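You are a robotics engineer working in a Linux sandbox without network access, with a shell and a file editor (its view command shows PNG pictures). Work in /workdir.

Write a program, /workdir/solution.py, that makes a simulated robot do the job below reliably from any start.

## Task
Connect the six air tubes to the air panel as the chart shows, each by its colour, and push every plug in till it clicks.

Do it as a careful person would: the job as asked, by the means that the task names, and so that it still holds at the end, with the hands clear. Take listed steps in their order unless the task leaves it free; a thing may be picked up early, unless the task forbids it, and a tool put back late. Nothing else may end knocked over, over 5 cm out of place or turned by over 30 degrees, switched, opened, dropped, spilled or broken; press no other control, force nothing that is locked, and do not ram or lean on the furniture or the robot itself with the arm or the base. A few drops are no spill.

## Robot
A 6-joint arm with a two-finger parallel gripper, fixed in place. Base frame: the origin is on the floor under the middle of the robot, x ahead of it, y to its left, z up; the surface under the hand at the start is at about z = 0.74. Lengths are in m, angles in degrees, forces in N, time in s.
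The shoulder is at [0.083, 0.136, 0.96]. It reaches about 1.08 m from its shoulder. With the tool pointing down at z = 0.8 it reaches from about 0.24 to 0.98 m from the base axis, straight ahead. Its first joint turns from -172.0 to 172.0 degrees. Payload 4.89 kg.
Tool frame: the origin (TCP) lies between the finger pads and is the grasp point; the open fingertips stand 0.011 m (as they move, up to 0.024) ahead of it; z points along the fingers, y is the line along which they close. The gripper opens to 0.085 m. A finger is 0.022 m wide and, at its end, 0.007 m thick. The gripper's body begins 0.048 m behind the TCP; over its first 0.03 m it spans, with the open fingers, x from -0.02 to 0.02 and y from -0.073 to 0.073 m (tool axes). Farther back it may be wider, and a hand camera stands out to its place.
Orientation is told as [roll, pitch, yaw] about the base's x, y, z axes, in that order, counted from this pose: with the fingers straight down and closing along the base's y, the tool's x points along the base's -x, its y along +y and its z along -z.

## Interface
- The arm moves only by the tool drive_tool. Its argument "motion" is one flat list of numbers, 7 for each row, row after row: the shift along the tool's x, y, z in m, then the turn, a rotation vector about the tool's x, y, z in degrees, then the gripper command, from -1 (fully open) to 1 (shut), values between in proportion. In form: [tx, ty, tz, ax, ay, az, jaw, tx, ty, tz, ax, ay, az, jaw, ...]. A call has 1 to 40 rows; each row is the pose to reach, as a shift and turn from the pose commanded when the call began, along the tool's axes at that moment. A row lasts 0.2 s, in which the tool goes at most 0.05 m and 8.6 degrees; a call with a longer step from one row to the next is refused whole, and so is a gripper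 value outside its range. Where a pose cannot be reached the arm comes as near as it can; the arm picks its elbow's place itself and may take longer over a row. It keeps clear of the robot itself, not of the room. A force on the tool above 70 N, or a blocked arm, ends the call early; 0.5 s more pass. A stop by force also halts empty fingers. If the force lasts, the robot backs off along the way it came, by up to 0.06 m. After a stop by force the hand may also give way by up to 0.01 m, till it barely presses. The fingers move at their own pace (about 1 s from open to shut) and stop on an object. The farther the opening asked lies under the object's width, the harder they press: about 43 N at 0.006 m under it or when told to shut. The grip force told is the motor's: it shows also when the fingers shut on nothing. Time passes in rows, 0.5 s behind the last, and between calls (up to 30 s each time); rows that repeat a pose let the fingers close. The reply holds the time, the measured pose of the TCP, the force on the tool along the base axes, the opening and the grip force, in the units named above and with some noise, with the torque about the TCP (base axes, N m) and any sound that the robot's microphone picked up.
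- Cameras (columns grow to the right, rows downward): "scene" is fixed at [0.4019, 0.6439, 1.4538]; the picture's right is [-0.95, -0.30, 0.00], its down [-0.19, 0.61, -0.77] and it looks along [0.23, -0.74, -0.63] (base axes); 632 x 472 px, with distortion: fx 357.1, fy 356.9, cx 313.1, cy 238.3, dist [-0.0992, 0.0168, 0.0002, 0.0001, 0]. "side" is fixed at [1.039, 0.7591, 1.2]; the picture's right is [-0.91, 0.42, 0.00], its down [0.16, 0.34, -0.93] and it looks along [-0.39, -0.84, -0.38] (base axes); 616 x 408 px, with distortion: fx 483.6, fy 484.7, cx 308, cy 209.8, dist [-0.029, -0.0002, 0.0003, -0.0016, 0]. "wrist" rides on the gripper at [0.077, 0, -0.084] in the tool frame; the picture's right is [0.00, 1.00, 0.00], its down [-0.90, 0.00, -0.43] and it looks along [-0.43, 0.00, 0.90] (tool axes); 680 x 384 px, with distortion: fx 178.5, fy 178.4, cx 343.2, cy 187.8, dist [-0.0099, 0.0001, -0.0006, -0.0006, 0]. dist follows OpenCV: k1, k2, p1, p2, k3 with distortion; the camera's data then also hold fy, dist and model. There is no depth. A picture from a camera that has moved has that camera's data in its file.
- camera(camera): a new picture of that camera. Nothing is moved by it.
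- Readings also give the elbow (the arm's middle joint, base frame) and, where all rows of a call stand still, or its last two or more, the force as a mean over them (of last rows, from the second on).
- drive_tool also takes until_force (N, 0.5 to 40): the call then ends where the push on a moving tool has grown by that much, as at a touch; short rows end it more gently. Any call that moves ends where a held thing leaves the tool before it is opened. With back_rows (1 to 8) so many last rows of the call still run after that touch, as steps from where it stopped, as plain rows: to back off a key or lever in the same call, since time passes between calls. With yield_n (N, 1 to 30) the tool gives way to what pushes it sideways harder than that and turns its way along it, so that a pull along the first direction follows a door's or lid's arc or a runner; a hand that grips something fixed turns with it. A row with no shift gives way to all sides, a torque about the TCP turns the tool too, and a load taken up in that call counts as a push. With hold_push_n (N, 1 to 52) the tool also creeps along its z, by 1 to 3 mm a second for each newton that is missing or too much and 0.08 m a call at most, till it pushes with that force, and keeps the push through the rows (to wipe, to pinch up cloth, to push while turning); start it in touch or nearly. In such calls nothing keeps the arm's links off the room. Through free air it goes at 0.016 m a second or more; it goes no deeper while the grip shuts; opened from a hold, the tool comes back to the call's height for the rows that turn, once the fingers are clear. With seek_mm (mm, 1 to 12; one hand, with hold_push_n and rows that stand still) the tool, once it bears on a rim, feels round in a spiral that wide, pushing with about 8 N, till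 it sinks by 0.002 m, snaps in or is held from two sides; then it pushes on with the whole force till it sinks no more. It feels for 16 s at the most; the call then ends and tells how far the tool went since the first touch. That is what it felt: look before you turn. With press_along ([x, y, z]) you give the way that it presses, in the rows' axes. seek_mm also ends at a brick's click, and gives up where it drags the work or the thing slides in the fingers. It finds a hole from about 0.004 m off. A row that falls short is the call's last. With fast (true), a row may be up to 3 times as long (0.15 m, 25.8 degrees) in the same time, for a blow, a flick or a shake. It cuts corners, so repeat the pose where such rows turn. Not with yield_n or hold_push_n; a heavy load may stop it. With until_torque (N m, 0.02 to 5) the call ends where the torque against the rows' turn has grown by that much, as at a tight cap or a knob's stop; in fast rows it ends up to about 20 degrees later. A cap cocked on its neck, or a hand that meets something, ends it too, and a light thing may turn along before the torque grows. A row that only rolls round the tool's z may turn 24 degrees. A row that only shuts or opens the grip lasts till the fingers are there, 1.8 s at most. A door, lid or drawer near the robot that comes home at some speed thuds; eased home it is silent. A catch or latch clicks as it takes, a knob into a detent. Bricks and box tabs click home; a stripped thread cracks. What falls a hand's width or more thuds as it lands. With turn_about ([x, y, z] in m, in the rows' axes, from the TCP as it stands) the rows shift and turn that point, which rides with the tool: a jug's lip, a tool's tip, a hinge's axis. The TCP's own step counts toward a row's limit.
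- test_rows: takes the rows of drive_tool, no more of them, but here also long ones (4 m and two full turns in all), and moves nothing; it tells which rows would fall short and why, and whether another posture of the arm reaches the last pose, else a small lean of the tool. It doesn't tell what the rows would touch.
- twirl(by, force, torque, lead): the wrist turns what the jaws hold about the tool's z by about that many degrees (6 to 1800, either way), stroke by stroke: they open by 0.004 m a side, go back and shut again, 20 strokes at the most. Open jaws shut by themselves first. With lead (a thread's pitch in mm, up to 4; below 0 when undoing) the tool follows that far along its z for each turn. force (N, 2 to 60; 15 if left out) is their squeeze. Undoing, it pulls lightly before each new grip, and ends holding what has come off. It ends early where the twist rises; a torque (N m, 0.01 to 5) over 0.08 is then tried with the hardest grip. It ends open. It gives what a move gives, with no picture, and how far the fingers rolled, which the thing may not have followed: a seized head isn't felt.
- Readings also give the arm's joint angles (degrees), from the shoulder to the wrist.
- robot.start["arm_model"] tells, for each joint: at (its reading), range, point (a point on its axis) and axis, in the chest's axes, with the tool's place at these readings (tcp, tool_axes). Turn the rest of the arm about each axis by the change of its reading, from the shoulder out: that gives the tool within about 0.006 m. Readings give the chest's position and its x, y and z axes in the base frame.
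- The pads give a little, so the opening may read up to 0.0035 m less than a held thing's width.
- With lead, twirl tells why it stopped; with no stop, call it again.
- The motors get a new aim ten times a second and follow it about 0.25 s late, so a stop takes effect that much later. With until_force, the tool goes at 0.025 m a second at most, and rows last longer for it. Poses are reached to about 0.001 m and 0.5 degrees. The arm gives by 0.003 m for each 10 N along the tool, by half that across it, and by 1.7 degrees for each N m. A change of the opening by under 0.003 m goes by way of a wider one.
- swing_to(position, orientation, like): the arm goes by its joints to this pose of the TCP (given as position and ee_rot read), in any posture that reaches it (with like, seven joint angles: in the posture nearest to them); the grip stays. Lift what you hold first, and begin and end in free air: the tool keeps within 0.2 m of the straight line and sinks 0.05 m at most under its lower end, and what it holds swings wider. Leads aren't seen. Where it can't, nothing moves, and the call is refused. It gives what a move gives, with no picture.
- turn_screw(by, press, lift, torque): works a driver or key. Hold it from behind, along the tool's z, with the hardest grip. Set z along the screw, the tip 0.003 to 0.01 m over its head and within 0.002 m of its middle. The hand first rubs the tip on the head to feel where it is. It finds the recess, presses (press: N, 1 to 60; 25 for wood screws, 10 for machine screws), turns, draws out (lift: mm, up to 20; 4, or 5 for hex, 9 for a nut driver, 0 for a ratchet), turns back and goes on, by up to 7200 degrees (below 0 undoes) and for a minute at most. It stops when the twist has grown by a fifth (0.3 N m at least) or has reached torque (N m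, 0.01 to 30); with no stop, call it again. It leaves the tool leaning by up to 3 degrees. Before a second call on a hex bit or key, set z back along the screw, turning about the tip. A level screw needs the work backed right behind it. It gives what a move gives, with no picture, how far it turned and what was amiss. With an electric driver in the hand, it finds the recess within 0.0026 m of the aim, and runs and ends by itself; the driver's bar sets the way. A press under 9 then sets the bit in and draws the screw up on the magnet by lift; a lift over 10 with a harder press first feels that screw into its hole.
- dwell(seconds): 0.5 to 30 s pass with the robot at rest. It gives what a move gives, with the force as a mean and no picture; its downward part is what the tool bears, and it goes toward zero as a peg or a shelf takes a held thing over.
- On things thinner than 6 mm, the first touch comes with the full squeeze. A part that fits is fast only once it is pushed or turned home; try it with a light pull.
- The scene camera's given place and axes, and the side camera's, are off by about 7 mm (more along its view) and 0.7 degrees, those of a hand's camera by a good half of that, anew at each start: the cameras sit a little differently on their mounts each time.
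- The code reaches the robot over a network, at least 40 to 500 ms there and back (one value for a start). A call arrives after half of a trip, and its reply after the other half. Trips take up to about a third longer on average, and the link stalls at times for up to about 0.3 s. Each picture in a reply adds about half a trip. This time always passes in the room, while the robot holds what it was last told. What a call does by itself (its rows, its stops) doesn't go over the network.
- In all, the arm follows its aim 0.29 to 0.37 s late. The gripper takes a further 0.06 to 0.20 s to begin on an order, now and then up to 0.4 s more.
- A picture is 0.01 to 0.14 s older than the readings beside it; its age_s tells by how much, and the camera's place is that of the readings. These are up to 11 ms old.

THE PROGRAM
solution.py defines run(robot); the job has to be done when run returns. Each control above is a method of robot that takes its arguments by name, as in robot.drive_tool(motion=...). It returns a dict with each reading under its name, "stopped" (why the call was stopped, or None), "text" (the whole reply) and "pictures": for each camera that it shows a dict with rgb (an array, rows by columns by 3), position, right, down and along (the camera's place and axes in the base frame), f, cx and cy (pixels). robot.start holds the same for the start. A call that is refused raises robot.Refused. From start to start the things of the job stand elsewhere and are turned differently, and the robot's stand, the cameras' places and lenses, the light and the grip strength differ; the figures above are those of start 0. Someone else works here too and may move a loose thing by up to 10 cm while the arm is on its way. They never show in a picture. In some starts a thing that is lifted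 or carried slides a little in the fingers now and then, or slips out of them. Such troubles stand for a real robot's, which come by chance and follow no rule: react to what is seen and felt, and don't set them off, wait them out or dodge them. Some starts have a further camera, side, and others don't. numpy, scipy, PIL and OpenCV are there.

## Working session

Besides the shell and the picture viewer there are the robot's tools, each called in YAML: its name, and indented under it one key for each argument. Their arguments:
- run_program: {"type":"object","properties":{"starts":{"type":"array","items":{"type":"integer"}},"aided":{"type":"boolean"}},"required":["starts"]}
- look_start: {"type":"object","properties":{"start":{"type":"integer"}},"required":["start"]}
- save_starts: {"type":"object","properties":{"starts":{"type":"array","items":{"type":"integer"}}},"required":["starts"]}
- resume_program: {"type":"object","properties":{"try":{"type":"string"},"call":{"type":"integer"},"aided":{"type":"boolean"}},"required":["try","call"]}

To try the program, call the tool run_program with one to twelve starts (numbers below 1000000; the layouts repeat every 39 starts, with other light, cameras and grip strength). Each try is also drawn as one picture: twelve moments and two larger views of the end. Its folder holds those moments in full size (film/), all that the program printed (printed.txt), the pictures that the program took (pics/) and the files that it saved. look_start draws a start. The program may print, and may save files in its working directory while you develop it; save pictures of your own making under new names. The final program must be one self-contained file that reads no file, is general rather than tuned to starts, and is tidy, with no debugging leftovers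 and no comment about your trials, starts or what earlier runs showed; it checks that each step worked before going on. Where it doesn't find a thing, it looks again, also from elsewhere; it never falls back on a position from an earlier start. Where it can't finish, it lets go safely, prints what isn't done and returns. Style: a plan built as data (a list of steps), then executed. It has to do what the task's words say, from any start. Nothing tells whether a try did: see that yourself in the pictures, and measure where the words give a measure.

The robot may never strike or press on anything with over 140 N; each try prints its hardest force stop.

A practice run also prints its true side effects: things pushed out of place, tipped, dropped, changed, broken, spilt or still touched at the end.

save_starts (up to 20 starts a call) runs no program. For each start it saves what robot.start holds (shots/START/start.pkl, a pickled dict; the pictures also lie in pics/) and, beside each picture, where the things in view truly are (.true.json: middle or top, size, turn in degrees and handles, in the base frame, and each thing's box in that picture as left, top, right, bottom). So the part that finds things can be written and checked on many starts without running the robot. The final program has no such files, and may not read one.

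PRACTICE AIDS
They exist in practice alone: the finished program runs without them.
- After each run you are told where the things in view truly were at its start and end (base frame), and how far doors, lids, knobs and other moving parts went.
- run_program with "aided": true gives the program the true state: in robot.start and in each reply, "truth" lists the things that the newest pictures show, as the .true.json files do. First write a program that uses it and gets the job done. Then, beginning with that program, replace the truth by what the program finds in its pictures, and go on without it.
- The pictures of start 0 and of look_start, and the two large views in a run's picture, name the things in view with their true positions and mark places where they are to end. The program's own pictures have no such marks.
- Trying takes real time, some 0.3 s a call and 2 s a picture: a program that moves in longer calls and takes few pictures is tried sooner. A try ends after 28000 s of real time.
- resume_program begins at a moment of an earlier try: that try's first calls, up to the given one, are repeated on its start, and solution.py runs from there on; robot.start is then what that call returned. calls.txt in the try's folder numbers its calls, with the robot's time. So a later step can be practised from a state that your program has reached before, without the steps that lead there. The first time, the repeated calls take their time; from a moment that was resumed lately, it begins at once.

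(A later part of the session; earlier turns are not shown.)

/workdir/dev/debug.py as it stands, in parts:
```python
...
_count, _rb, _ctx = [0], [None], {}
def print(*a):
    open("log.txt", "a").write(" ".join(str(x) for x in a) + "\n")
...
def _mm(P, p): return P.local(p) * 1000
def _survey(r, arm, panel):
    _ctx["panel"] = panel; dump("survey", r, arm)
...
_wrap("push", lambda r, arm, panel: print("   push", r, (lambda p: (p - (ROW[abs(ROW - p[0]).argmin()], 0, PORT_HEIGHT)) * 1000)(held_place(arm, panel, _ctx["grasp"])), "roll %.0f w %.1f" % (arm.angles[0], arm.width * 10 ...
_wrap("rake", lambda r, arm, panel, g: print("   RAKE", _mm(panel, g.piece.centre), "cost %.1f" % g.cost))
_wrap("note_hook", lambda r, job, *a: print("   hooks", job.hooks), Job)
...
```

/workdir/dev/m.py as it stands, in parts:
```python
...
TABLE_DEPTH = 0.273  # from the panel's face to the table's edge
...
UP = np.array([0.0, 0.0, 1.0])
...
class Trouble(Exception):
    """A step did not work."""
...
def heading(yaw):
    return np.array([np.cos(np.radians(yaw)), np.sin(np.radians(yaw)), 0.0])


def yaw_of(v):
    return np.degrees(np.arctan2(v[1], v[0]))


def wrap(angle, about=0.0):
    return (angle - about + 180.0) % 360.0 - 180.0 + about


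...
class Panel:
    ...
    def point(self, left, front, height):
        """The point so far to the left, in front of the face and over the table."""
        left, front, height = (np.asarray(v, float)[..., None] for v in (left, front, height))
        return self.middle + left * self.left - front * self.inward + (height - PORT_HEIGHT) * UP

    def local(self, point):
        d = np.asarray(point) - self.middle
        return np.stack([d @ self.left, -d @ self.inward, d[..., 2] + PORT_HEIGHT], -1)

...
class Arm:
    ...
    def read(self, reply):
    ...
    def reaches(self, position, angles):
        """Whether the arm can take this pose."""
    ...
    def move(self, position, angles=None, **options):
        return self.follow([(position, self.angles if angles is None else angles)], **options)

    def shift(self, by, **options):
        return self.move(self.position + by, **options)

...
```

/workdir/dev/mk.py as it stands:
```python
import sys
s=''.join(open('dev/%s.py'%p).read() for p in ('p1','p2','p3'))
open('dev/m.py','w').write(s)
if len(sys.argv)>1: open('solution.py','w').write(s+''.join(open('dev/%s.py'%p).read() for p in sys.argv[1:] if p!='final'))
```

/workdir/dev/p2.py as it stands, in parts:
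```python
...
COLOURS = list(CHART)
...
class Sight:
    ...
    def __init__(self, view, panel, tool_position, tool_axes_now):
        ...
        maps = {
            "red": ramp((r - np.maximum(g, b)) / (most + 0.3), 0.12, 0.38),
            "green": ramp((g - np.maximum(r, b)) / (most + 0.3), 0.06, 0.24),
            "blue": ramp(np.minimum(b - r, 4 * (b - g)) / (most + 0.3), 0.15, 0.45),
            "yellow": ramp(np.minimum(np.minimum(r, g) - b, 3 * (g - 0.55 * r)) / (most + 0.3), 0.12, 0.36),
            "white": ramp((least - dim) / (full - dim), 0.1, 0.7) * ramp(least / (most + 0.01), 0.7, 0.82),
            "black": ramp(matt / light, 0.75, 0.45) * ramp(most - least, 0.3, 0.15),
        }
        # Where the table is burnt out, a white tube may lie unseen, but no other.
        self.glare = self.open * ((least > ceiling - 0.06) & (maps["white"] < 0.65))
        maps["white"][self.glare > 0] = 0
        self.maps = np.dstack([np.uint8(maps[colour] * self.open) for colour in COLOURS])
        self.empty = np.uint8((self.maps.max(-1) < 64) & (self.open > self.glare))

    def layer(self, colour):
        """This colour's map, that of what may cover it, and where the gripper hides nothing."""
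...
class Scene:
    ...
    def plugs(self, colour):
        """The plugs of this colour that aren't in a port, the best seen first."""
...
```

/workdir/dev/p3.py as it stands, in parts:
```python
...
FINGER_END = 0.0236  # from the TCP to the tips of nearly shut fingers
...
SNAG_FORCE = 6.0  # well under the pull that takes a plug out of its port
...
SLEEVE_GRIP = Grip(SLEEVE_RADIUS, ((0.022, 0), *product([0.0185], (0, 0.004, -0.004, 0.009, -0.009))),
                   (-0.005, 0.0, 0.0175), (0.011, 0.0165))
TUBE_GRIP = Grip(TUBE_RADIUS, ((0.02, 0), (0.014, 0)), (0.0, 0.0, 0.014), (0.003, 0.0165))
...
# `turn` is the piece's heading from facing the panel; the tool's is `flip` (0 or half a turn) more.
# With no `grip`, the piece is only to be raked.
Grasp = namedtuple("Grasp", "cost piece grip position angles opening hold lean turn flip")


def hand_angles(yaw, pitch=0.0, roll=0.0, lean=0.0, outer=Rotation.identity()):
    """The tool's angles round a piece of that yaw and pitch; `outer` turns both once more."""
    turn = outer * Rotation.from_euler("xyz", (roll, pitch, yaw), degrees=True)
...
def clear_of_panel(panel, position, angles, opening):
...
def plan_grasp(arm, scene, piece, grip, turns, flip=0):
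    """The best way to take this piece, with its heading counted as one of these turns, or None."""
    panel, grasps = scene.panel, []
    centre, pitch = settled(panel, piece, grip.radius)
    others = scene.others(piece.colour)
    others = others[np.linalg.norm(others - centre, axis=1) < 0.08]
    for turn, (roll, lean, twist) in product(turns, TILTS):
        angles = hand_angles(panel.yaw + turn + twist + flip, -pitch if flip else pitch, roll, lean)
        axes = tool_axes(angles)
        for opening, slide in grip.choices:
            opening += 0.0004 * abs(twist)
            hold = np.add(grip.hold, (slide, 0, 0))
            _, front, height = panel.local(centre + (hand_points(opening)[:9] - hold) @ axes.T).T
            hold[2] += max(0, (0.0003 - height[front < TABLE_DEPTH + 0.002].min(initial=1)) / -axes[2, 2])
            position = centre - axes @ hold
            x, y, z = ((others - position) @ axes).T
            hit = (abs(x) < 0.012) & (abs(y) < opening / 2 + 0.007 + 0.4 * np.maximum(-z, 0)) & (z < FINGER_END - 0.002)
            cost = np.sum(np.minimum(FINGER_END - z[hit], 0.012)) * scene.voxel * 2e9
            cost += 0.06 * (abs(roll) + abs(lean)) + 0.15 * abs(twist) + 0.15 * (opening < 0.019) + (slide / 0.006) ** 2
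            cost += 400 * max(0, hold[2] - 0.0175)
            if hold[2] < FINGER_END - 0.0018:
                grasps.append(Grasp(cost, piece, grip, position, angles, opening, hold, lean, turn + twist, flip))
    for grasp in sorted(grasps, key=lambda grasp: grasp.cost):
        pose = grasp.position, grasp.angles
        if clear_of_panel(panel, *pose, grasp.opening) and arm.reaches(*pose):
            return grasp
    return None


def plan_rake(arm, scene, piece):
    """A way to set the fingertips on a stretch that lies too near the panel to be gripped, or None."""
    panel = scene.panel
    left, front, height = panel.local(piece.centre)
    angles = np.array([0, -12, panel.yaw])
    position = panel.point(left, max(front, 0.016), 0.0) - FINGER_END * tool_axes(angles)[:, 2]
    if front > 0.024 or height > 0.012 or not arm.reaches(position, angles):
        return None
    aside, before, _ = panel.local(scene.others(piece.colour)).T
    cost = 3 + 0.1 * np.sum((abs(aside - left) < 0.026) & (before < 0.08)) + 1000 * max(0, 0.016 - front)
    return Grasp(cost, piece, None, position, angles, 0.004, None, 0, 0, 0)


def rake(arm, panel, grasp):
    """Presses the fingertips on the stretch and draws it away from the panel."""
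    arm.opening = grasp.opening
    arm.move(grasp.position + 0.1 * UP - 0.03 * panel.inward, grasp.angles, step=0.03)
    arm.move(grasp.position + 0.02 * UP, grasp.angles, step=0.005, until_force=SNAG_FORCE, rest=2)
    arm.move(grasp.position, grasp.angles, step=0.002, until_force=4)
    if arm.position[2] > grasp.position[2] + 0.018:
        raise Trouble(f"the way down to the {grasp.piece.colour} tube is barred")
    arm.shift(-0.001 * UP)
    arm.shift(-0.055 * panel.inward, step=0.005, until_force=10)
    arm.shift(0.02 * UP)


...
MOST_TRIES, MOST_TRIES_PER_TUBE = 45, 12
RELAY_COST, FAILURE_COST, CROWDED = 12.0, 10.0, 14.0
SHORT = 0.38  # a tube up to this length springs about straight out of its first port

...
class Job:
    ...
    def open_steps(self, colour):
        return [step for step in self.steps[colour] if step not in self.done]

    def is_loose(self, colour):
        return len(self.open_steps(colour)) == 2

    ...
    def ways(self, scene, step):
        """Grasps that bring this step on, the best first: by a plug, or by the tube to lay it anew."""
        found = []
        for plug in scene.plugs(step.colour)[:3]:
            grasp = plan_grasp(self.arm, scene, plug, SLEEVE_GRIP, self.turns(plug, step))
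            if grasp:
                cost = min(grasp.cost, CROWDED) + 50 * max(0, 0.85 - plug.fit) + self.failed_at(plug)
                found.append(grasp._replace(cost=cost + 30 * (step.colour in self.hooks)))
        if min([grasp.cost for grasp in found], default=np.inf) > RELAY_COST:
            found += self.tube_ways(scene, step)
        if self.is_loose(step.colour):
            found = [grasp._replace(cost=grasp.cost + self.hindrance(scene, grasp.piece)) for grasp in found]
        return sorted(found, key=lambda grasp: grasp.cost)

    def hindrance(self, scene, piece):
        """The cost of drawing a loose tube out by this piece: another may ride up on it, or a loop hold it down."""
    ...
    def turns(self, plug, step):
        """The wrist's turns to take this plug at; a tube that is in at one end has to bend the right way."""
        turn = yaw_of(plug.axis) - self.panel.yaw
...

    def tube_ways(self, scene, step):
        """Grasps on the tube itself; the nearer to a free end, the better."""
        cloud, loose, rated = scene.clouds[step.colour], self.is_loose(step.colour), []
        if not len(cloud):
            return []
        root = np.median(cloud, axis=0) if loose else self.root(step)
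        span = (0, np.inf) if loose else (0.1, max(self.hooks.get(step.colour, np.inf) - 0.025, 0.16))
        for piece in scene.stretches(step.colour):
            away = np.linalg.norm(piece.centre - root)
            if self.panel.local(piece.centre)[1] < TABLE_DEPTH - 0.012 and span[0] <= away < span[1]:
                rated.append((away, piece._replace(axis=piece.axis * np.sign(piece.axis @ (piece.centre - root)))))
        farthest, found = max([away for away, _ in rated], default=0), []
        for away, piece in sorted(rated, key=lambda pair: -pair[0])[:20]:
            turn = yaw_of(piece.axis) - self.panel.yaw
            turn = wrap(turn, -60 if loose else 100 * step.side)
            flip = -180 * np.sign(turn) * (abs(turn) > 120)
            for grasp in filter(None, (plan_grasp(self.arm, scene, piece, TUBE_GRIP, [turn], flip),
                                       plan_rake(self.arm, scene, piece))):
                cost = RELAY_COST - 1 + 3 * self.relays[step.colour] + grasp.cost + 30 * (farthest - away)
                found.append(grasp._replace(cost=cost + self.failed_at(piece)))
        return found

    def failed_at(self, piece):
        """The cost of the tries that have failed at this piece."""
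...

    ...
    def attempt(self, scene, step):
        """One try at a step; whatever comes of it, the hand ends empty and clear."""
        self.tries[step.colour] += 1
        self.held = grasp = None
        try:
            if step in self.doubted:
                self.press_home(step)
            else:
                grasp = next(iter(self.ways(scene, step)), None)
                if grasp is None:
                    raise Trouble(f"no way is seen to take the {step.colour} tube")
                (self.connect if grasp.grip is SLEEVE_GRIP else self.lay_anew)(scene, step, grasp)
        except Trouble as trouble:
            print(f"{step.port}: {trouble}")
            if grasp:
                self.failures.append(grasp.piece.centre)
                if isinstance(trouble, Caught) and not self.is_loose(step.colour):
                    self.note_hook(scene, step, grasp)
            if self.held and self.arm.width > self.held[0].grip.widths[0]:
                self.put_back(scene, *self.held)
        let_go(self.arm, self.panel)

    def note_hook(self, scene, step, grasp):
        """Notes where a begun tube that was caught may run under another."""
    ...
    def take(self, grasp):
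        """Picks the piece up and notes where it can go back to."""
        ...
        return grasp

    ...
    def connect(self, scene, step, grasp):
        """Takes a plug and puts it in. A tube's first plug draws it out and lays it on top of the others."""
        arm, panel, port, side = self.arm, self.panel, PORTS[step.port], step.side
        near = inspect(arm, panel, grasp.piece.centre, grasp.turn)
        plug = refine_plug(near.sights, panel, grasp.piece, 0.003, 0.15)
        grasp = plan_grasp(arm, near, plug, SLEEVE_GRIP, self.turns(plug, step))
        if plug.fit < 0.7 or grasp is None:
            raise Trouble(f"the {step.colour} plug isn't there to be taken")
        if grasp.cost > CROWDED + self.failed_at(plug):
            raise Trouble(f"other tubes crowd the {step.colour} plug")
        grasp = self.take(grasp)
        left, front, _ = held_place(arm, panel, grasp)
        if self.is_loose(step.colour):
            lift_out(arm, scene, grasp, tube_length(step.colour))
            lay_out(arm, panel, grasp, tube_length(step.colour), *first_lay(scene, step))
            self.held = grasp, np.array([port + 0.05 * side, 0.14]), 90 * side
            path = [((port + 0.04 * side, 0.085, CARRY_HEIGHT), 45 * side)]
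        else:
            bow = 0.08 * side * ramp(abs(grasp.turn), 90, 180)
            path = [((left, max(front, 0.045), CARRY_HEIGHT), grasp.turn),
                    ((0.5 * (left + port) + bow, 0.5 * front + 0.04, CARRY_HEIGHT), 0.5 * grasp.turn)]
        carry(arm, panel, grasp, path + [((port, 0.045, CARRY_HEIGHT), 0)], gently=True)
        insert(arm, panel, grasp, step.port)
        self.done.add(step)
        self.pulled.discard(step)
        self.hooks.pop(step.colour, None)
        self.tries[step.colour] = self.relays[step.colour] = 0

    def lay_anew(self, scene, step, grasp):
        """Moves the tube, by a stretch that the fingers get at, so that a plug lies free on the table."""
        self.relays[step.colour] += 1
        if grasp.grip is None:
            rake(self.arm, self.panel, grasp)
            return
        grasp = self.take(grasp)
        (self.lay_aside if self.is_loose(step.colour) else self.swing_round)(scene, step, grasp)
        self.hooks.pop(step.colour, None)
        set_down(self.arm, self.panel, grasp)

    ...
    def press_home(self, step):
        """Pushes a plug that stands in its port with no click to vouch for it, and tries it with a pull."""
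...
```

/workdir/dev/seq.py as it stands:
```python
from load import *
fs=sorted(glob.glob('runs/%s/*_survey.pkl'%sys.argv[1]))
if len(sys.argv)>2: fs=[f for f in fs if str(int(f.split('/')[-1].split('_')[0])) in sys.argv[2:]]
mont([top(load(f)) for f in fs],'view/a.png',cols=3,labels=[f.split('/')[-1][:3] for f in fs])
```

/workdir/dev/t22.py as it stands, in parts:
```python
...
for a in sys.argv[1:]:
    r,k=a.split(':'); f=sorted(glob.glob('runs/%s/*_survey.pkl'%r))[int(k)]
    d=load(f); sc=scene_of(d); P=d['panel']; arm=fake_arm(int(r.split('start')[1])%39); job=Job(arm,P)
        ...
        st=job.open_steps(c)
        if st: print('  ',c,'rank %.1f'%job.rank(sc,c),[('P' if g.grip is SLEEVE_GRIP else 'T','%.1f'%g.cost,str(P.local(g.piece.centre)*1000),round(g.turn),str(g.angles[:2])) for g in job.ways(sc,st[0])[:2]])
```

View /workdir/view/a.png

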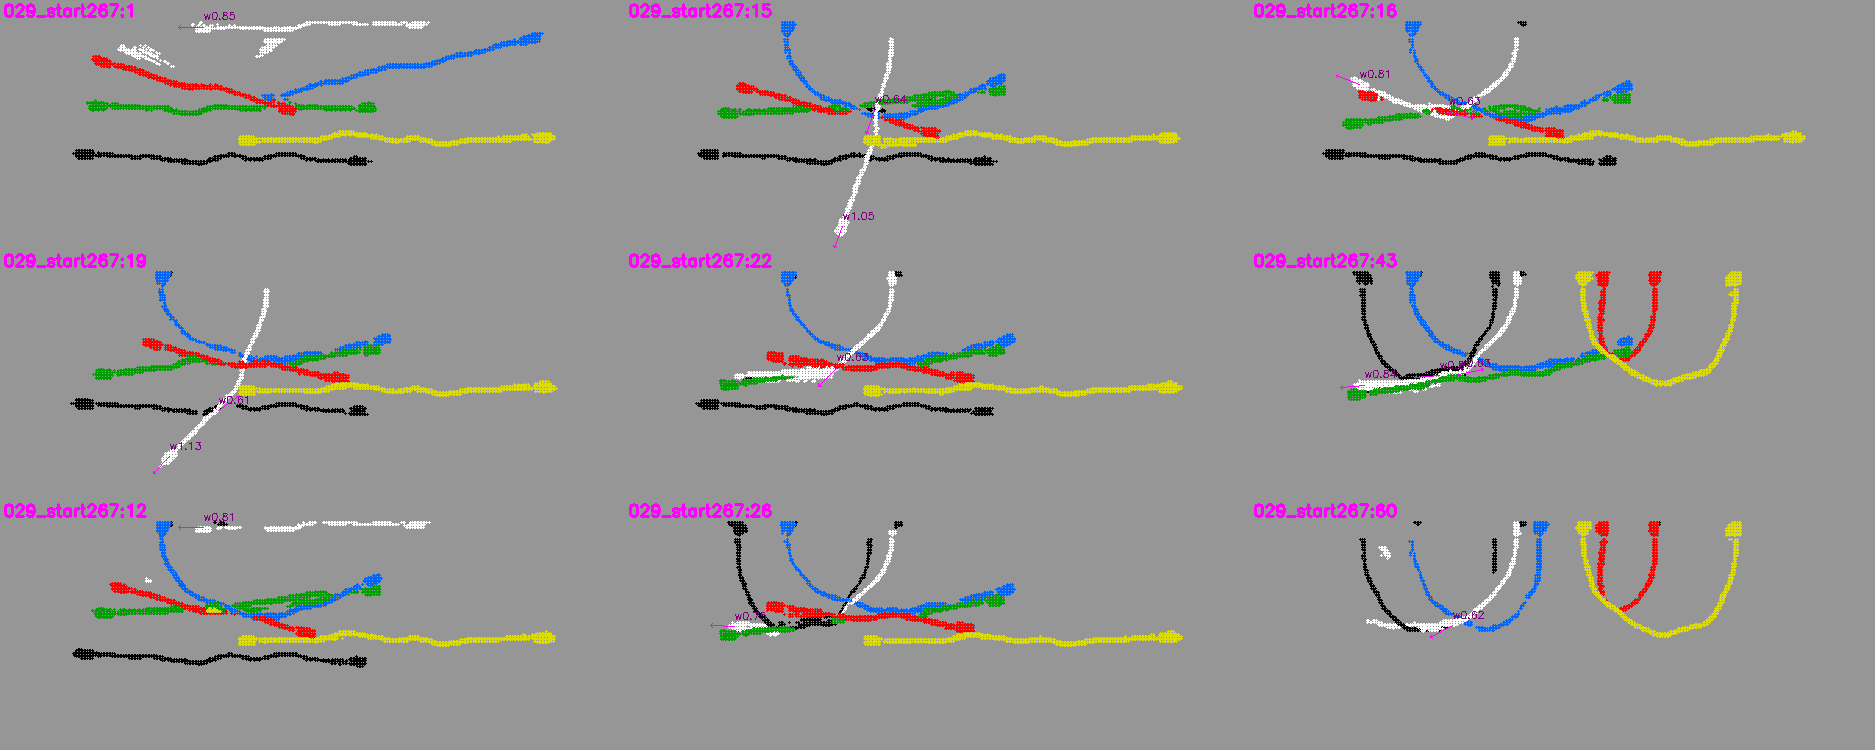

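```bash
cd /workdir && python3 - <<'E'
def rep(old,new):
    global s
    assert s.count(old)==1,old
    s=s.replace(old,new)
s=open('dev/p2.py').read()
rep("""        # Where the table is burnt out, a white tube may lie unseen, but no other.
        self.glare = self.open * ((least > ceiling - 0.06) & (maps["white"] < 0.65))
        maps["white"][self.glare > 0] = 0
        self.maps = np.dstack([np.uint8(maps[colour] * self.open) for colour in COLOURS])
""","""        self.maps = np.dstack([np.uint8(maps[colour] * self.open) for colour in COLOURS])
        # Where the table is burnt out, a white tube may lie unseen, but no other.
        self.glare = self.open * ((least > ceiling - 0.06) & (maps["white"] < 0.4))
""")
open('dev/p2.py','w').write(s)

s=open('dev/p3.py').read()
rep("""# With no `grip`, the piece is only to be raked.
Grasp = namedtuple("Grasp", "cost piece grip position angles opening hold lean turn flip")
""","""Grasp = namedtuple("Grasp", "cost piece grip position angles opening hold lean turn flip")
# To make room round a piece, the fingertips bear on what lies under `position` and draw it `by` so much.
Rake = namedtuple("Rake", "cost piece position angles by")
RAKE_OPENING = 0.004
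""")
rep("""            hold[2] += max(0, (0.0003 - height[front < TABLE_DEPTH + 0.002].min(initial=1)) / -axes[2, 2])
""","""            lowest = height[front < TABLE_DEPTH + 0.003 - 0.35 * height].min(initial=1)
            hold[2] += max(0, (0.0003 - lowest) / -axes[2, 2])
""")
rep("""    return Grasp(cost, piece, None, position, angles, 0.004, None, 0, 0, 0)


def rake(arm, panel, grasp):
    \"\"\"Presses the fingertips on the stretch and draws it away from the panel.\"\"\"
    arm.opening = grasp.opening
    arm.move(grasp.position + 0.1 * UP - 0.03 * panel.inward, grasp.angles, step=0.03)
    arm.move(grasp.position + 0.02 * UP, grasp.angles, step=0.005, until_force=SNAG_FORCE, rest=2)
    arm.move(grasp.position, grasp.angles, step=0.002, until_force=4)
    if arm.position[2] > grasp.position[2] + 0.018:
        raise Trouble(f"the way down to the {grasp.piece.colour} tube is barred")
    arm.shift(-0.001 * UP)
    arm.shift(-0.055 * panel.inward, step=0.005, until_force=10)
    arm.shift(0.02 * UP)
""","""    return Rake(cost, piece, position, angles, -0.055 * panel.inward)


def plan_draw(arm, scene, plug):
    \"\"\"A way to draw a plug on lengthwise by the fingertips, on the table and clear of others, or None.\"\"\"
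    panel = scene.panel
    left, front, height = panel.local(plug.centre)
    goal = np.clip(panel.local(plug.centre + 0.06 * plug.axis)[:2], (-0.5, 0.04), (0.41, max(front, 0.23)))
    start, end = panel.point(left, front, FINGER_END), panel.point(*goal, FINGER_END)
    angles = np.array([0, 0, panel.yaw + wrap(2 * (yaw_of(plug.axis) - panel.yaw)) / 2])
    free = all(clear_of_panel(panel, spot, angles, RAKE_OPENING) and arm.reaches(spot, angles) for spot in (start, end))
    if height > 0.012 or (end - start) @ plug.axis < 0.035 or not free:
        return None
    way = cKDTree(np.linspace(start, end, 12)[:, :2])
    others = scene.others(plug.colour)
    over = np.sum(way.query(others[panel.local(others)[:, 2] > 0.02, :2])[0] < 0.02)
    return Rake(min(0.1 * over, 10), plug, start, angles, end - start)


def rake(arm, way):
    \"\"\"Presses the fingertips on what lies there and draws it over the table.\"\"\"
    arm.opening = RAKE_OPENING
    arm.move(way.position + 0.1 * UP + 0.5 * way.by, way.angles, step=0.03)
    arm.move(way.position + 0.045 * UP, way.angles, step=0.005, until_force=SNAG_FORCE)
    arm.move(way.position, way.angles, step=0.002, until_force=4)
    if arm.position[2] > way.position[2] + 0.019:
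        raise Trouble(f"the way down to the {way.piece.colour} tube is barred")
    arm.shift(-0.001 * UP)
    arm.shift(way.by, step=0.005, until_force=10)
    arm.shift(0.02 * UP)
""")
rep("""RELAY_COST, FAILURE_COST, CROWDED = 12.0, 10.0, 14.0
""","""PARTING_COST, RELAY_COST, FAILURE_COST, CROWDED = 7.0, 12.0, 10.0, 14.0
""")
rep("""        \"\"\"Grasps that bring this step on, the best first: by a plug, or by the tube to lay it anew.\"\"\"
        found = []
        for plug in scene.plugs(step.colour)[:3]:
            grasp = plan_grasp(self.arm, scene, plug, SLEEVE_GRIP, self.turns(plug, step))
            if grasp:
                cost = min(grasp.cost, CROWDED) + 50 * max(0, 0.85 - plug.fit) + self.failed_at(plug)
                found.append(grasp._replace(cost=cost + 30 * (step.colour in self.hooks)))
        if min([grasp.cost for grasp in found], default=np.inf) > RELAY_COST:
            found += self.tube_ways(scene, step)
        if self.is_loose(step.colour):
            found = [grasp._replace(cost=grasp.cost + self.hindrance(scene, grasp.piece)) for grasp in found]
        return sorted(found, key=lambda grasp: grasp.cost)
""","""        \"\"\"Ways that bring this step on, the best first: to take a plug, to free it, or to lay the tube anew.\"\"\"
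        found = []
        for plug in scene.plugs(step.colour)[:3]:
            doubt = 50 * max(0, 0.85 - plug.fit) + 30 * (step.colour in self.hooks)
            grasp = plan_grasp(self.arm, scene, plug, SLEEVE_GRIP, self.turns(plug, step))
            if grasp:
                found.append(grasp._replace(cost=min(grasp.cost, CROWDED) + self.failed_at(plug) + doubt))
            if grasp is None or grasp.cost + self.failed_at(plug) > PARTING_COST:
                found += [way._replace(cost=way.cost + doubt) for way in self.partings(scene, plug)]
        if min([way.cost for way in found], default=np.inf) > RELAY_COST:
            found += self.tube_ways(scene, step)
        if self.is_loose(step.colour):
            found = [way._replace(cost=way.cost + self.hindrance(scene, way.piece)) for way in found]
        return sorted(found, key=lambda way: way.cost)

    def partings(self, scene, plug):
        \"\"\"Ways to part this plug from one that lies tight against it; only a loose tube stays where it is drawn.\"\"\"
        near = [other for colour in COLOURS if colour != plug.colour and self.open_steps(colour)
                for other in scene.plugs(colour) if np.linalg.norm(other.centre - plug.centre) < 0.032]
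        draws = [plan_draw(self.arm, scene, piece) for piece in near + [plug]
                 if near and piece.fit > 0.75 and self.is_loose(piece.colour)]
        return [way._replace(piece=plug, cost=PARTING_COST + 3 * self.relays[plug.colour] + way.cost)
                for way in draws if way]
""")
rep("""            for grasp in filter(None, (plan_grasp(self.arm, scene, piece, TUBE_GRIP, [turn], flip),
                                       plan_rake(self.arm, scene, piece))):
                cost = RELAY_COST - 1 + 3 * self.relays[step.colour] + grasp.cost + 30 * (farthest - away)
                found.append(grasp._replace(cost=cost + self.failed_at(piece)))
""","""            for way in filter(None, (plan_grasp(self.arm, scene, piece, TUBE_GRIP, [turn], flip),
                                     plan_rake(self.arm, scene, piece))):
                cost = RELAY_COST - 1 + 3 * self.relays[step.colour] + way.cost + 30 * (farthest - away)
                found.append(way._replace(cost=cost + self.failed_at(piece)))
""")
rep("""        self.held = grasp = None
        try:
            if step in self.doubted:
                self.press_home(step)
            else:
                grasp = next(iter(self.ways(scene, step)), None)
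                if grasp is None:
                    raise Trouble(f"no way is seen to take the {step.colour} tube")
                (self.connect if grasp.grip is SLEEVE_GRIP else self.lay_anew)(scene, step, grasp)
        except Trouble as trouble:
            print(f"{step.port}: {trouble}")
            if grasp:
                self.failures.append(grasp.piece.centre)
                if isinstance(trouble, Caught) and not self.is_loose(step.colour):
                    self.note_hook(scene, step, grasp)
""","""        self.held = way = None
        try:
            if step in self.doubted:
                self.press_home(step)
            elif (way := next(iter(self.ways(scene, step)), None)) is None:
                raise Trouble(f"no way is seen to take the {step.colour} tube")
            elif isinstance(way, Grasp) and way.grip is SLEEVE_GRIP:
                self.connect(scene, step, way)
            else:
                self.lay_anew(scene, step, way)
        except Trouble as trouble:
            print(f"{step.port}: {trouble}")
            if way:
                self.failures.append(way.piece.centre)
                if isinstance(trouble, Caught) and not self.is_loose(step.colour):
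                    self.note_hook(scene, step, way)
""")
rep("""    def lay_anew(self, scene, step, grasp):
        \"\"\"Moves the tube, by a stretch that the fingers get at, so that a plug lies free on the table.\"\"\"
        self.relays[step.colour] += 1
        if grasp.grip is None:
            rake(self.arm, self.panel, grasp)
            return
        grasp = self.take(grasp)
""","""    def lay_anew(self, scene, step, way):
        \"\"\"Moves a tube, where the fingers get at it, so that this step's plug lies free on the table.\"\"\"
        self.relays[step.colour] += 1
        if isinstance(way, Rake):
            rake(self.arm, way)
            self.failures = [spot for spot in self.failures if np.linalg.norm(spot - way.piece.centre) > 0.015]
            return
        grasp = self.take(way)
""")
open('dev/p3.py','w').write(s)
s=open('dev/debug.py').read()
rep("""lambda r, arm, panel, g: print("   RAKE", _mm(panel, g.piece.centre), "cost %.1f" % g.cost))""",
    """lambda r, arm, g: print("   RAKE", _mm(_ctx["panel"], g.position), "to", _mm(_ctx["panel"], g.position + g.by), "cost %.1f" % g.cost))""")
open('dev/debug.py','w').write(s)
s=open('dev/t22.py').read()
s=s.replace("f=sorted(glob.glob('runs/%s/*_survey.pkl'%r))[int(k)]","f='runs/%s/%02d_survey.pkl'%(r,int(k))")
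s=s.replace("('P' if g.grip is SLEEVE_GRIP else 'T','%.1f'%g.cost,str(P.local(g.piece.centre)*1000),round(g.turn),str(g.angles[:2]))","('R' if isinstance(g,Rake) else 'P' if g.grip is SLEEVE_GRIP else 'T','%.1f'%g.cost,str(P.local(g.piece.centre)*1000),str(P.local(g.position+g.by)*1000) if isinstance(g,Rake) else (round(g.turn),str(g.angles[:2]),str(g.hold*1000)))")
open('dev/t22.py','w').write(s)
E
python3 dev/mk.py; python3 dev/t22.py 029_start267:3 029_start267:26 029_start267:43 029_start268:12 | cut -c1-260
```

```text
029_start267:3 ['bl:B', 'bl:OUT', 'bl:P', 'wh:A', 'wh:UP', 're:FOLD', 're:E', 'gr:BACK', 'gr:C', 'ye:AIR', 'ye:D'] 0.0s
   black rank -6.4 [('P', '0.0', '[344.5 217.    5.5]', (89, '[0. 0.]', '[-5.   0.  17.5]')), ('P', '0.0', '[-92.2 228.6   6. ]', (-92, '[0. 0.]', '[-5.   0.  17.5]'))]
   blue rank 2.9 [('P', '4.2', '[-113.4  131.3    7.4]', (-73, '[-18.    3.6]', '[-5.   0.  21.8]'))]
   white rank -8.5 [('T', '17.9', '[58.7 41.4 28. ]', (-103, '[ 0.  -8.9]', '[ 0.  0. 14.]')), ('R', '19.6', '[20.4 16.9  2.2]', '[20.4 76.8 23.1]')]
   red rank 11.0 [('P', '18.2', '[301.   75.9   6. ]', (95, '[0. 0.]', '[ 4.   0.  17.5]')), ('P', '20.0', '[  5.7 152.3   6.3]', (-103, '[-14.   0.]', '[-9.   0.  20.7]'))]
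   green rank 3.9 [('P', '7.7', '[322.9 140.4   5.7]', (89, '[0. 0.]', '[-5.   0.  17.5]')), ('P', '21.6', '[-106.9  149.3    6.7]', (-89, '[14.  0.]', '[-9.   0.  20.7]'))]
   yellow rank 0.0 [('P', '1.6', '[-388.5  190.3    5.8]', (-90, '[-10.   0.]', '[-5.  0. 20.]')), ('P', '4.2', '[ 83.6 194.8   5.9]', (91, '[0. 0.]', '[-5.   0.  17.5]'))]
029_start267:26 ['bl:B', 'wh:UP', 're:FOLD', 're:E', 'gr:BACK', 'gr:C', 'ye:AIR', 'ye:D'] 0.0s
   blue rank 2.8 [('P', '4.0', '[-128.   114.3    5.9]', (-68, '[0. 0.]', '[ 4.   0.  17.5]'))]
   white rank 6.4 [('P', '7.3', '[304.1 172.6  12.8]', (90, '[28.  -4.2]', '[-5.   0.  20.3]'))]
   red rank 1.9 [('P', '3.4', '[-64.1 174.9   6.6]', (-99, '[-10.   0.]', '[-5.  0. 20.]')), ('P', '7.7', '[239.4 141.5   6.3]', (83, '[0. 0.]', '[-5.   0.  17.5]'))]
   green rank 3.4 [('P', '7.6', '[-113.2  131.8    6.2]', (-84, '[10.  0.]', '[-5.  0. 20.]')), ('P', '10.4', '[313.1 186.4   6.8]', (97, '[-10.   0.]', '[ 4.   0.  19.7]'))]
   yellow rank 4.0 [('P', '8.2', '[-388.9  190.1    5.8]', (-89, '[-10.   0.]', '[-5.  0. 20.]')), ('P', '16.9', '[ 83.4 195.1   5.9]', (90, '[0. 0.]', '[-5.   0.  17.5]'))]
029_start267:43 ['bl:B', 'wh:UP', 'gr:BACK', 'gr:C'] 0.0s
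   blue rank 7.4 [('P', '11.6', '[-118.7  117.2    6.2]', (-74, '[-14.   0.]', '[-5.   0.  20.7]'))]
   white rank 4.1 [('P', '3.5', '[296.4 186.4  10.8]', (94, '[18.  -6.3]', '[-5.   0.  20.2]')), ('P', '23.3', '[177.  171.3  11.8]', (93, '[-28.    5.1]', '[-5.   0.  20.8]'))]
   green rank 5.2 [('R', '11.5', '[307.9 201.3   6.7]', '[367.6 208.   23.6]'), ('P', '11.9', '[307.9 201.3   6.7]', (96, '[-14.   0.]', '[ 4.   0.  20.7]'))]
029_start268:12 ['wh:UP', 'bl:DOWN', 'bl:B', 'gr:C', 'gr:BACK', 'ye:D', 'ye:AIR'] 0.0s
   blue rank -0.8 [('P', '0.0', '[-334.4   83.7    6.1]', (-85, '[0. 0.]', '[-5.   0.  17.5]')), ('P', '16.8', '[ 93.5 121.2   6.4]', (94, '[0. 0.]', '[ 4.   0.  17.5]'))]
   white rank 2.7 [('P', '1.1', '[212.3 297.6  -3.4]', (135, '[-18.   14.2]', '[-5.   0.  17.5]'))]
   green rank 4.2 [('P', '8.5', '[-125.   163.     6.9]', (-98, '[10.  -3.6]', '[-1.   0.  20.2]')), ('P', '12.1', '[301.1 109.1   6.4]', (83, '[-10.   0.]', '[ 4.   0.  19.7]'))]
   yellow rank 3.7 [('P', '7.5', '[-376.2  185.3    6.1]', (-87, '[0. 0.]', '[-5.   0.  17.5]')), ('P', '26.0', '[ 94.  160.9   6.1]', (86, '[0. 0.]', '[-14.    0.   17.5]'))]
```

```bash
cd /workdir && python3 - <<'E'
def rep(old,new):
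    global s
    assert s.count(old)==1,old
    s=s.replace(old,new)
s=open('dev/p3.py').read()
rep("""        if grasp.cost > CROWDED + self.failed_at(plug):
""","""        partings = self.partings(scene, plug) if grasp.cost > PARTING_COST else []
        if partings and partings[0].cost < grasp.cost:
            self.lay_anew(scene, step, partings[0])
            return
        if grasp.cost > CROWDED + self.failed_at(plug):
""")
rep("""        return [way._replace(piece=plug, cost=PARTING_COST + 3 * self.relays[plug.colour] + way.cost)
                for way in draws if way]
""","""        return [way._replace(piece=plug, cost=PARTING_COST + 3 * self.relays[plug.colour] + way.cost)
                for way in sorted(filter(None, draws), key=lambda way: way.cost)]
""")
open('dev/p3.py','w').write(s)
E
echo "029 267 4" > dev/resume.txt && python3 dev/mk.py debug expR
```

```text
(no output)
```

resume_program:
  try: "029_start267"
  call: 85

```text
start 267: the program ran to its end; ended at 497 s after 150 calls; force stops 0; side effects: none; picture: runs/030_start267/film.png
truly, at the start (base frame, m): black air tube middle [0.632, 0.169, 0.743]; black plug middle [0.793, 0.321, 0.747], turned -52.0 degrees; black plug middle [0.472, 0.017, 0.747], turned 135.0 degrees; blue air tube middle [0.534, -0.133, 0.744]; blue plug middle [0.648, 0.053, 0.747], turned -32.0 degrees; blue plug middle [0.416, -0.316, 0.747], turned 148.0 degrees; white air tube middle [0.682, -0.082, 0.744]; white plug middle [0.801, 0.043, 0.747], turned -43.0 degrees; white plug middle [0.562, -0.206, 0.747], turned 136.0 degrees; red air tube middle [0.743, 0.116, 0.755]; red plug middle [0.876, 0.195, 0.747], turned -60.0 degrees; red plug middle [0.61, 0.038, 0.748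], turned 78.0 degrees; green air tube middle [0.676, 0.099, 0.743]; green plug middle [0.832, 0.251, 0.747], turned -24.0 degrees; green plug middle [0.522, -0.055, 0.747], turned 131.0 degrees; yellow air tube middle [0.456, -0.05, 0.743]
truly, at the end (base frame, m): black air tube middle [0.632, 0.169, 0.743]; black plug middle [0.793, 0.321, 0.747], turned -52.0 degrees; black plug middle [0.472, 0.017, 0.747], turned 135.0 degrees; blue air tube middle [0.7, 0.086, 0.768]; blue plug middle [0.705, -0.058, 0.776], turned 53.0 degrees; blue plug middle [0.85, 0.086, 0.776], turned -130.0 degrees; white air tube middle [0.682, -0.081, 0.744]; white plug middle [0.802, 0.043, 0.747], turned 136.0 degrees; white plug middle [0.562, -0.206, 0.747], turned 138.0 degrees; red air tube middle [0.697, 0.09, 0.749]; red plug middle [0.829, 0.172, 0.747], turned 123.0 degrees; red plug middle [0.57, 0.001, 0.747], turned -55.0 degrees; green air tube middle [0.634, 0.058, 0.744]; green plug middle [0.792, 0.207, 0.747], turned 131.0 degrees; green plug middle [0.477, -0.093, 0.747], turned 136.0 degrees; yellow air tube middle [0.456, -0.05, 0.743]
Not done: black to REGULATOR OUT, black to VALVE P, white to VALVE A, white to PRESS UP, red to FLAP FOLD, red to VALVE E, green to FLAP BACK, green to VALVE C, yellow to EJECTOR AIR, yellow to VALVE D. rounds 4 170 s
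```

```bash
cd /workdir && cat > dev/log.sh <<'E'
sed -e 's/stopped in //; s/the force on the tool changed by as much as was asked;[^|]*/force /; s/next \[.*\]//' runs/$1/log.txt | cut -c1-150
E
sh dev/log.sh 030_start267; python3 dev/seq.py 030_start267
```

```text
01 blue VALVE B call 21  
     ! call 32 ['lay_anew', 'rake'] row 18: force | heard None F [0.1 0.5 0.5] [-107.5  149.8   37.7]
   RAKE [-106.8  149.4   23.6] to [-166.8  147.7   23.6] cost 7.0
03 blue VALVE B call 58  
     ! call 69 ['lay_anew', 'rake'] row 19: force | heard None F [-0.3  0.6  0. ] [-130.   151.3   37.6]
   RAKE [-130.   152.    23.6] to [-189.9  152.6   23.6] cost 10.0
05 blue VALVE B call 95  
   pick plug [-123.5  139.1    7.8] fit 1.00 turn -78 pitch 2.5 cost 6.5 rp [-14.   0.] open 18.5 [-9.   0.  20.7]
   push False [ 0.7 16.4  1. ] roll 0 w 13.7
   regrip
   push True [ 0.4 13.   0.6] roll 1 w 13.6
07 white VALVE A call 140  
     ! call 143 ['lay_anew', 'rake'] row 19: force | heard None F [ 0.9  0.5 -0.1] [-182.1   20.9   35.8]
   RAKE [-182.1   20.9   23.1] to [-182.1   75.9   23.1] cost 19.7
Not done: black to REGULATOR OUT, black to VALVE P, white to VALVE A, white to PRESS UP, red to FLAP FOLD, red to VALVE E, green to FLAP BACK, green t
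```

View /workdir/view/a.png

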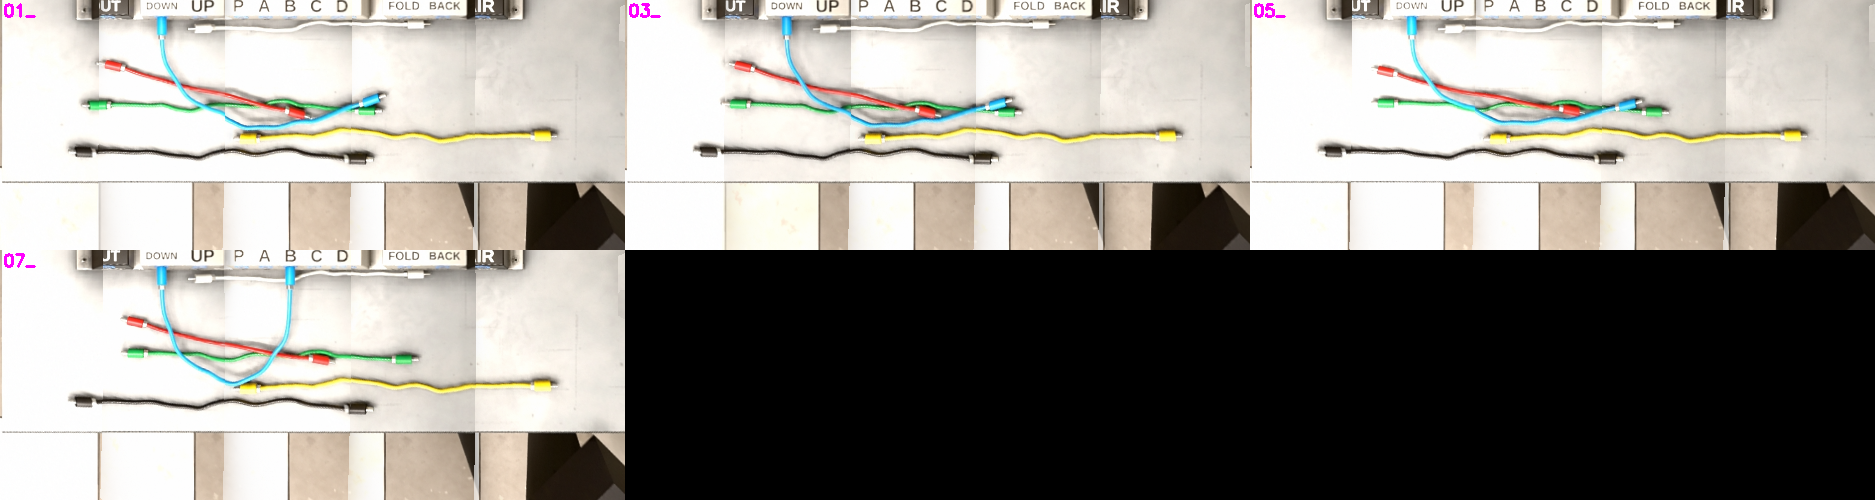

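```bash
cd /workdir && python3 - <<'E'
def rep(old,new):
    global s
    assert s.count(old)==1,old
    s=s.replace(old,new)
s=open('dev/p3.py').read()
rep("""    \"\"\"A way to draw a plug on lengthwise by the fingertips, on the table and clear of others, or None.\"\"\"
    panel = scene.panel
    left, front, height = panel.local(plug.centre)
    goal = np.clip(panel.local(plug.centre + 0.06 * plug.axis)[:2], (-0.5, 0.04), (0.41, max(front, 0.23)))
    start, end = panel.point(left, front, FINGER_END), panel.point(*goal, FINGER_END)
""","""    \"\"\"A way to push a plug on lengthwise over the table, with the fingertips behind its nut, or None.\"\"\"
    panel = scene.panel
    left, front, height = panel.local(plug.centre)
    goal = np.clip(panel.local(plug.centre + 0.06 * plug.axis)[:2], (-0.5, 0.04), (0.41, max(front, 0.23)))
    behind = -0.032 * heading(yaw_of(plug.axis))
    start, end = panel.point(left, front, FINGER_END) + behind, panel.point(*goal, FINGER_END) + behind
""")
rep("RAKE_OPENING = 0.004","RAKE_OPENING = 0.003")
rep("""            self.failures = [spot for spot in self.failures if np.linalg.norm(spot - way.piece.centre) > 0.015]
""","""            self.failures.append(way.position - FINGER_END * UP)  # counts only if the tube is still there
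""")
open('dev/p3.py','w').write(s)
E
echo "029 267 5" > dev/resume.txt && python3 dev/mk.py debug expR
```

```text
(no output)
```

resume_program:
  try: "029_start267"
  call: 85

```text
start 267: the program ran to its end; ended at 655 s after 200 calls; force stops 0; side effects: none; picture: runs/031_start267/film.png
truly, at the start (base frame, m): black air tube middle [0.632, 0.169, 0.743]; black plug middle [0.793, 0.321, 0.747], turned -52.0 degrees; black plug middle [0.472, 0.017, 0.747], turned 135.0 degrees; blue air tube middle [0.534, -0.133, 0.744]; blue plug middle [0.648, 0.053, 0.747], turned -32.0 degrees; blue plug middle [0.416, -0.316, 0.747], turned 148.0 degrees; white air tube middle [0.682, -0.082, 0.744]; white plug middle [0.801, 0.043, 0.747], turned -43.0 degrees; white plug middle [0.562, -0.206, 0.747], turned 136.0 degrees; red air tube middle [0.743, 0.116, 0.755]; red plug middle [0.876, 0.195, 0.747], turned -60.0 degrees; red plug middle [0.61, 0.038, 0.748], turned 78.0 degrees; green air tube middle [0.676, 0.099, 0.743]; green plug middle [0.832, 0.251, 0.747], turned -24.0 degrees; green plug middle [0.522, -0.055, 0.747], turned 131.0 degrees; yellow air tube middle [0.456, -0.05, 0.743]
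truly, at the end (base frame, m): black air tube middle [0.757, 0.145, 0.767]; black plug middle [0.905, 0.141, 0.776], turned -153.0 degrees; black plug middle [0.755, -0.009, 0.776], turned -137.0 degrees; blue air tube middle [0.7, 0.086, 0.764]; blue plug middle [0.705, -0.058, 0.776], turned 46.0 degrees; blue plug middle [0.85, 0.086, 0.776], turned -138.0 degrees; white air tube middle [0.682, -0.082, 0.744]; white plug middle [0.801, 0.043, 0.747], turned -43.0 degrees; white plug middle [0.562, -0.206, 0.747], turned 136.0 degrees; red air tube middle [0.716, 0.111, 0.748]; red plug middle [0.853, 0.185, 0.747], turned 120.0 degrees; red plug middle [0.582, 0.034, 0.747], turned -61.0 degrees; green air tube middle [0.65, 0.075, 0.744]; green plug middle [0.81, 0.223, 0.747], turned 126.0 degrees; green plug middle [0.485, -0.067, 0.747], turned 81.0 degrees; yellow air tube middle [0.456, -0.05, 0.743]
Not done: white to VALVE A, white to PRESS UP, red to FLAP FOLD, red to VALVE E, green to FLAP BACK, green to VALVE C, yellow to EJECTOR AIR, yellow to VALVE D. rounds 5 438 s
```

```bash
cd /workdir && sh dev/log.sh 031_start267; python3 dev/seq.py 031_start267
```

```text
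01 blue VALVE B call 21  
     ! call 32 ['lay_anew', 'rake'] row 20: force | heard None F [0.1 0.  2.4] [-74.5 150.1  35.8]
     ! call 34 ['rake'] row 10: force | heard None F [0.6 0.4 3.1] [-113.1  150.1   35.8]
   RAKE [-74.9 149.9  23.6] to [-134.9  149.1   23.6] cost 7.0
03 blue VALVE B call 58  
   pick plug [-130.2  135.5    7.8] fit 0.96 turn -83 pitch 1.8 cost 9.2 rp [-14.   0.] open 18.5 [-5.   0.  20.7]
   push False [ 0.3 15.1  2.4] roll -0 w 13.7
   regrip
   push True [ 0.5 13.4  0.5] roll 0 w 13.6
05 white VALVE A call 103  
   pick TUBE [50.9 48.3 34.2] fit 1.00 turn -52 pitch 31.0 cost 18.5 rp [10. 31.] open 20.0 [ 0.  0. 14.]
VALVE A: the fingers, 0 mm apart, don't hold the white tube as meant
06 black REGULATOR OUT call 130  
   pick plug [344.8 216.2   5.9] fit 1.02 turn 88 pitch -1.2 cost 0.0 rp [0. 0.] open 22.0 [-5.   0.  17.5]
   push True [ 0.4 13.7  1.3] roll 0 w 14.2
08 black VALVE P call 174  
   pick plug [-53.8 133.5   7.4] fit 1.04 turn -74 pitch 2.1 cost 8.9 rp [-14.   0.] open 18.5 [ 4.   0.  20.7]
   push False [ 0.1 15.3  1.8] roll 2 w 14.0
   regrip
   push True [0.2 8.4 2.3] roll -3 w 14.0
Not done: white to VALVE A, white to PRESS UP, red to FLAP FOLD, red to VALVE E, green to FLAP BACK, green to VALVE C, yellow to EJECTOR AIR, yellow t
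```

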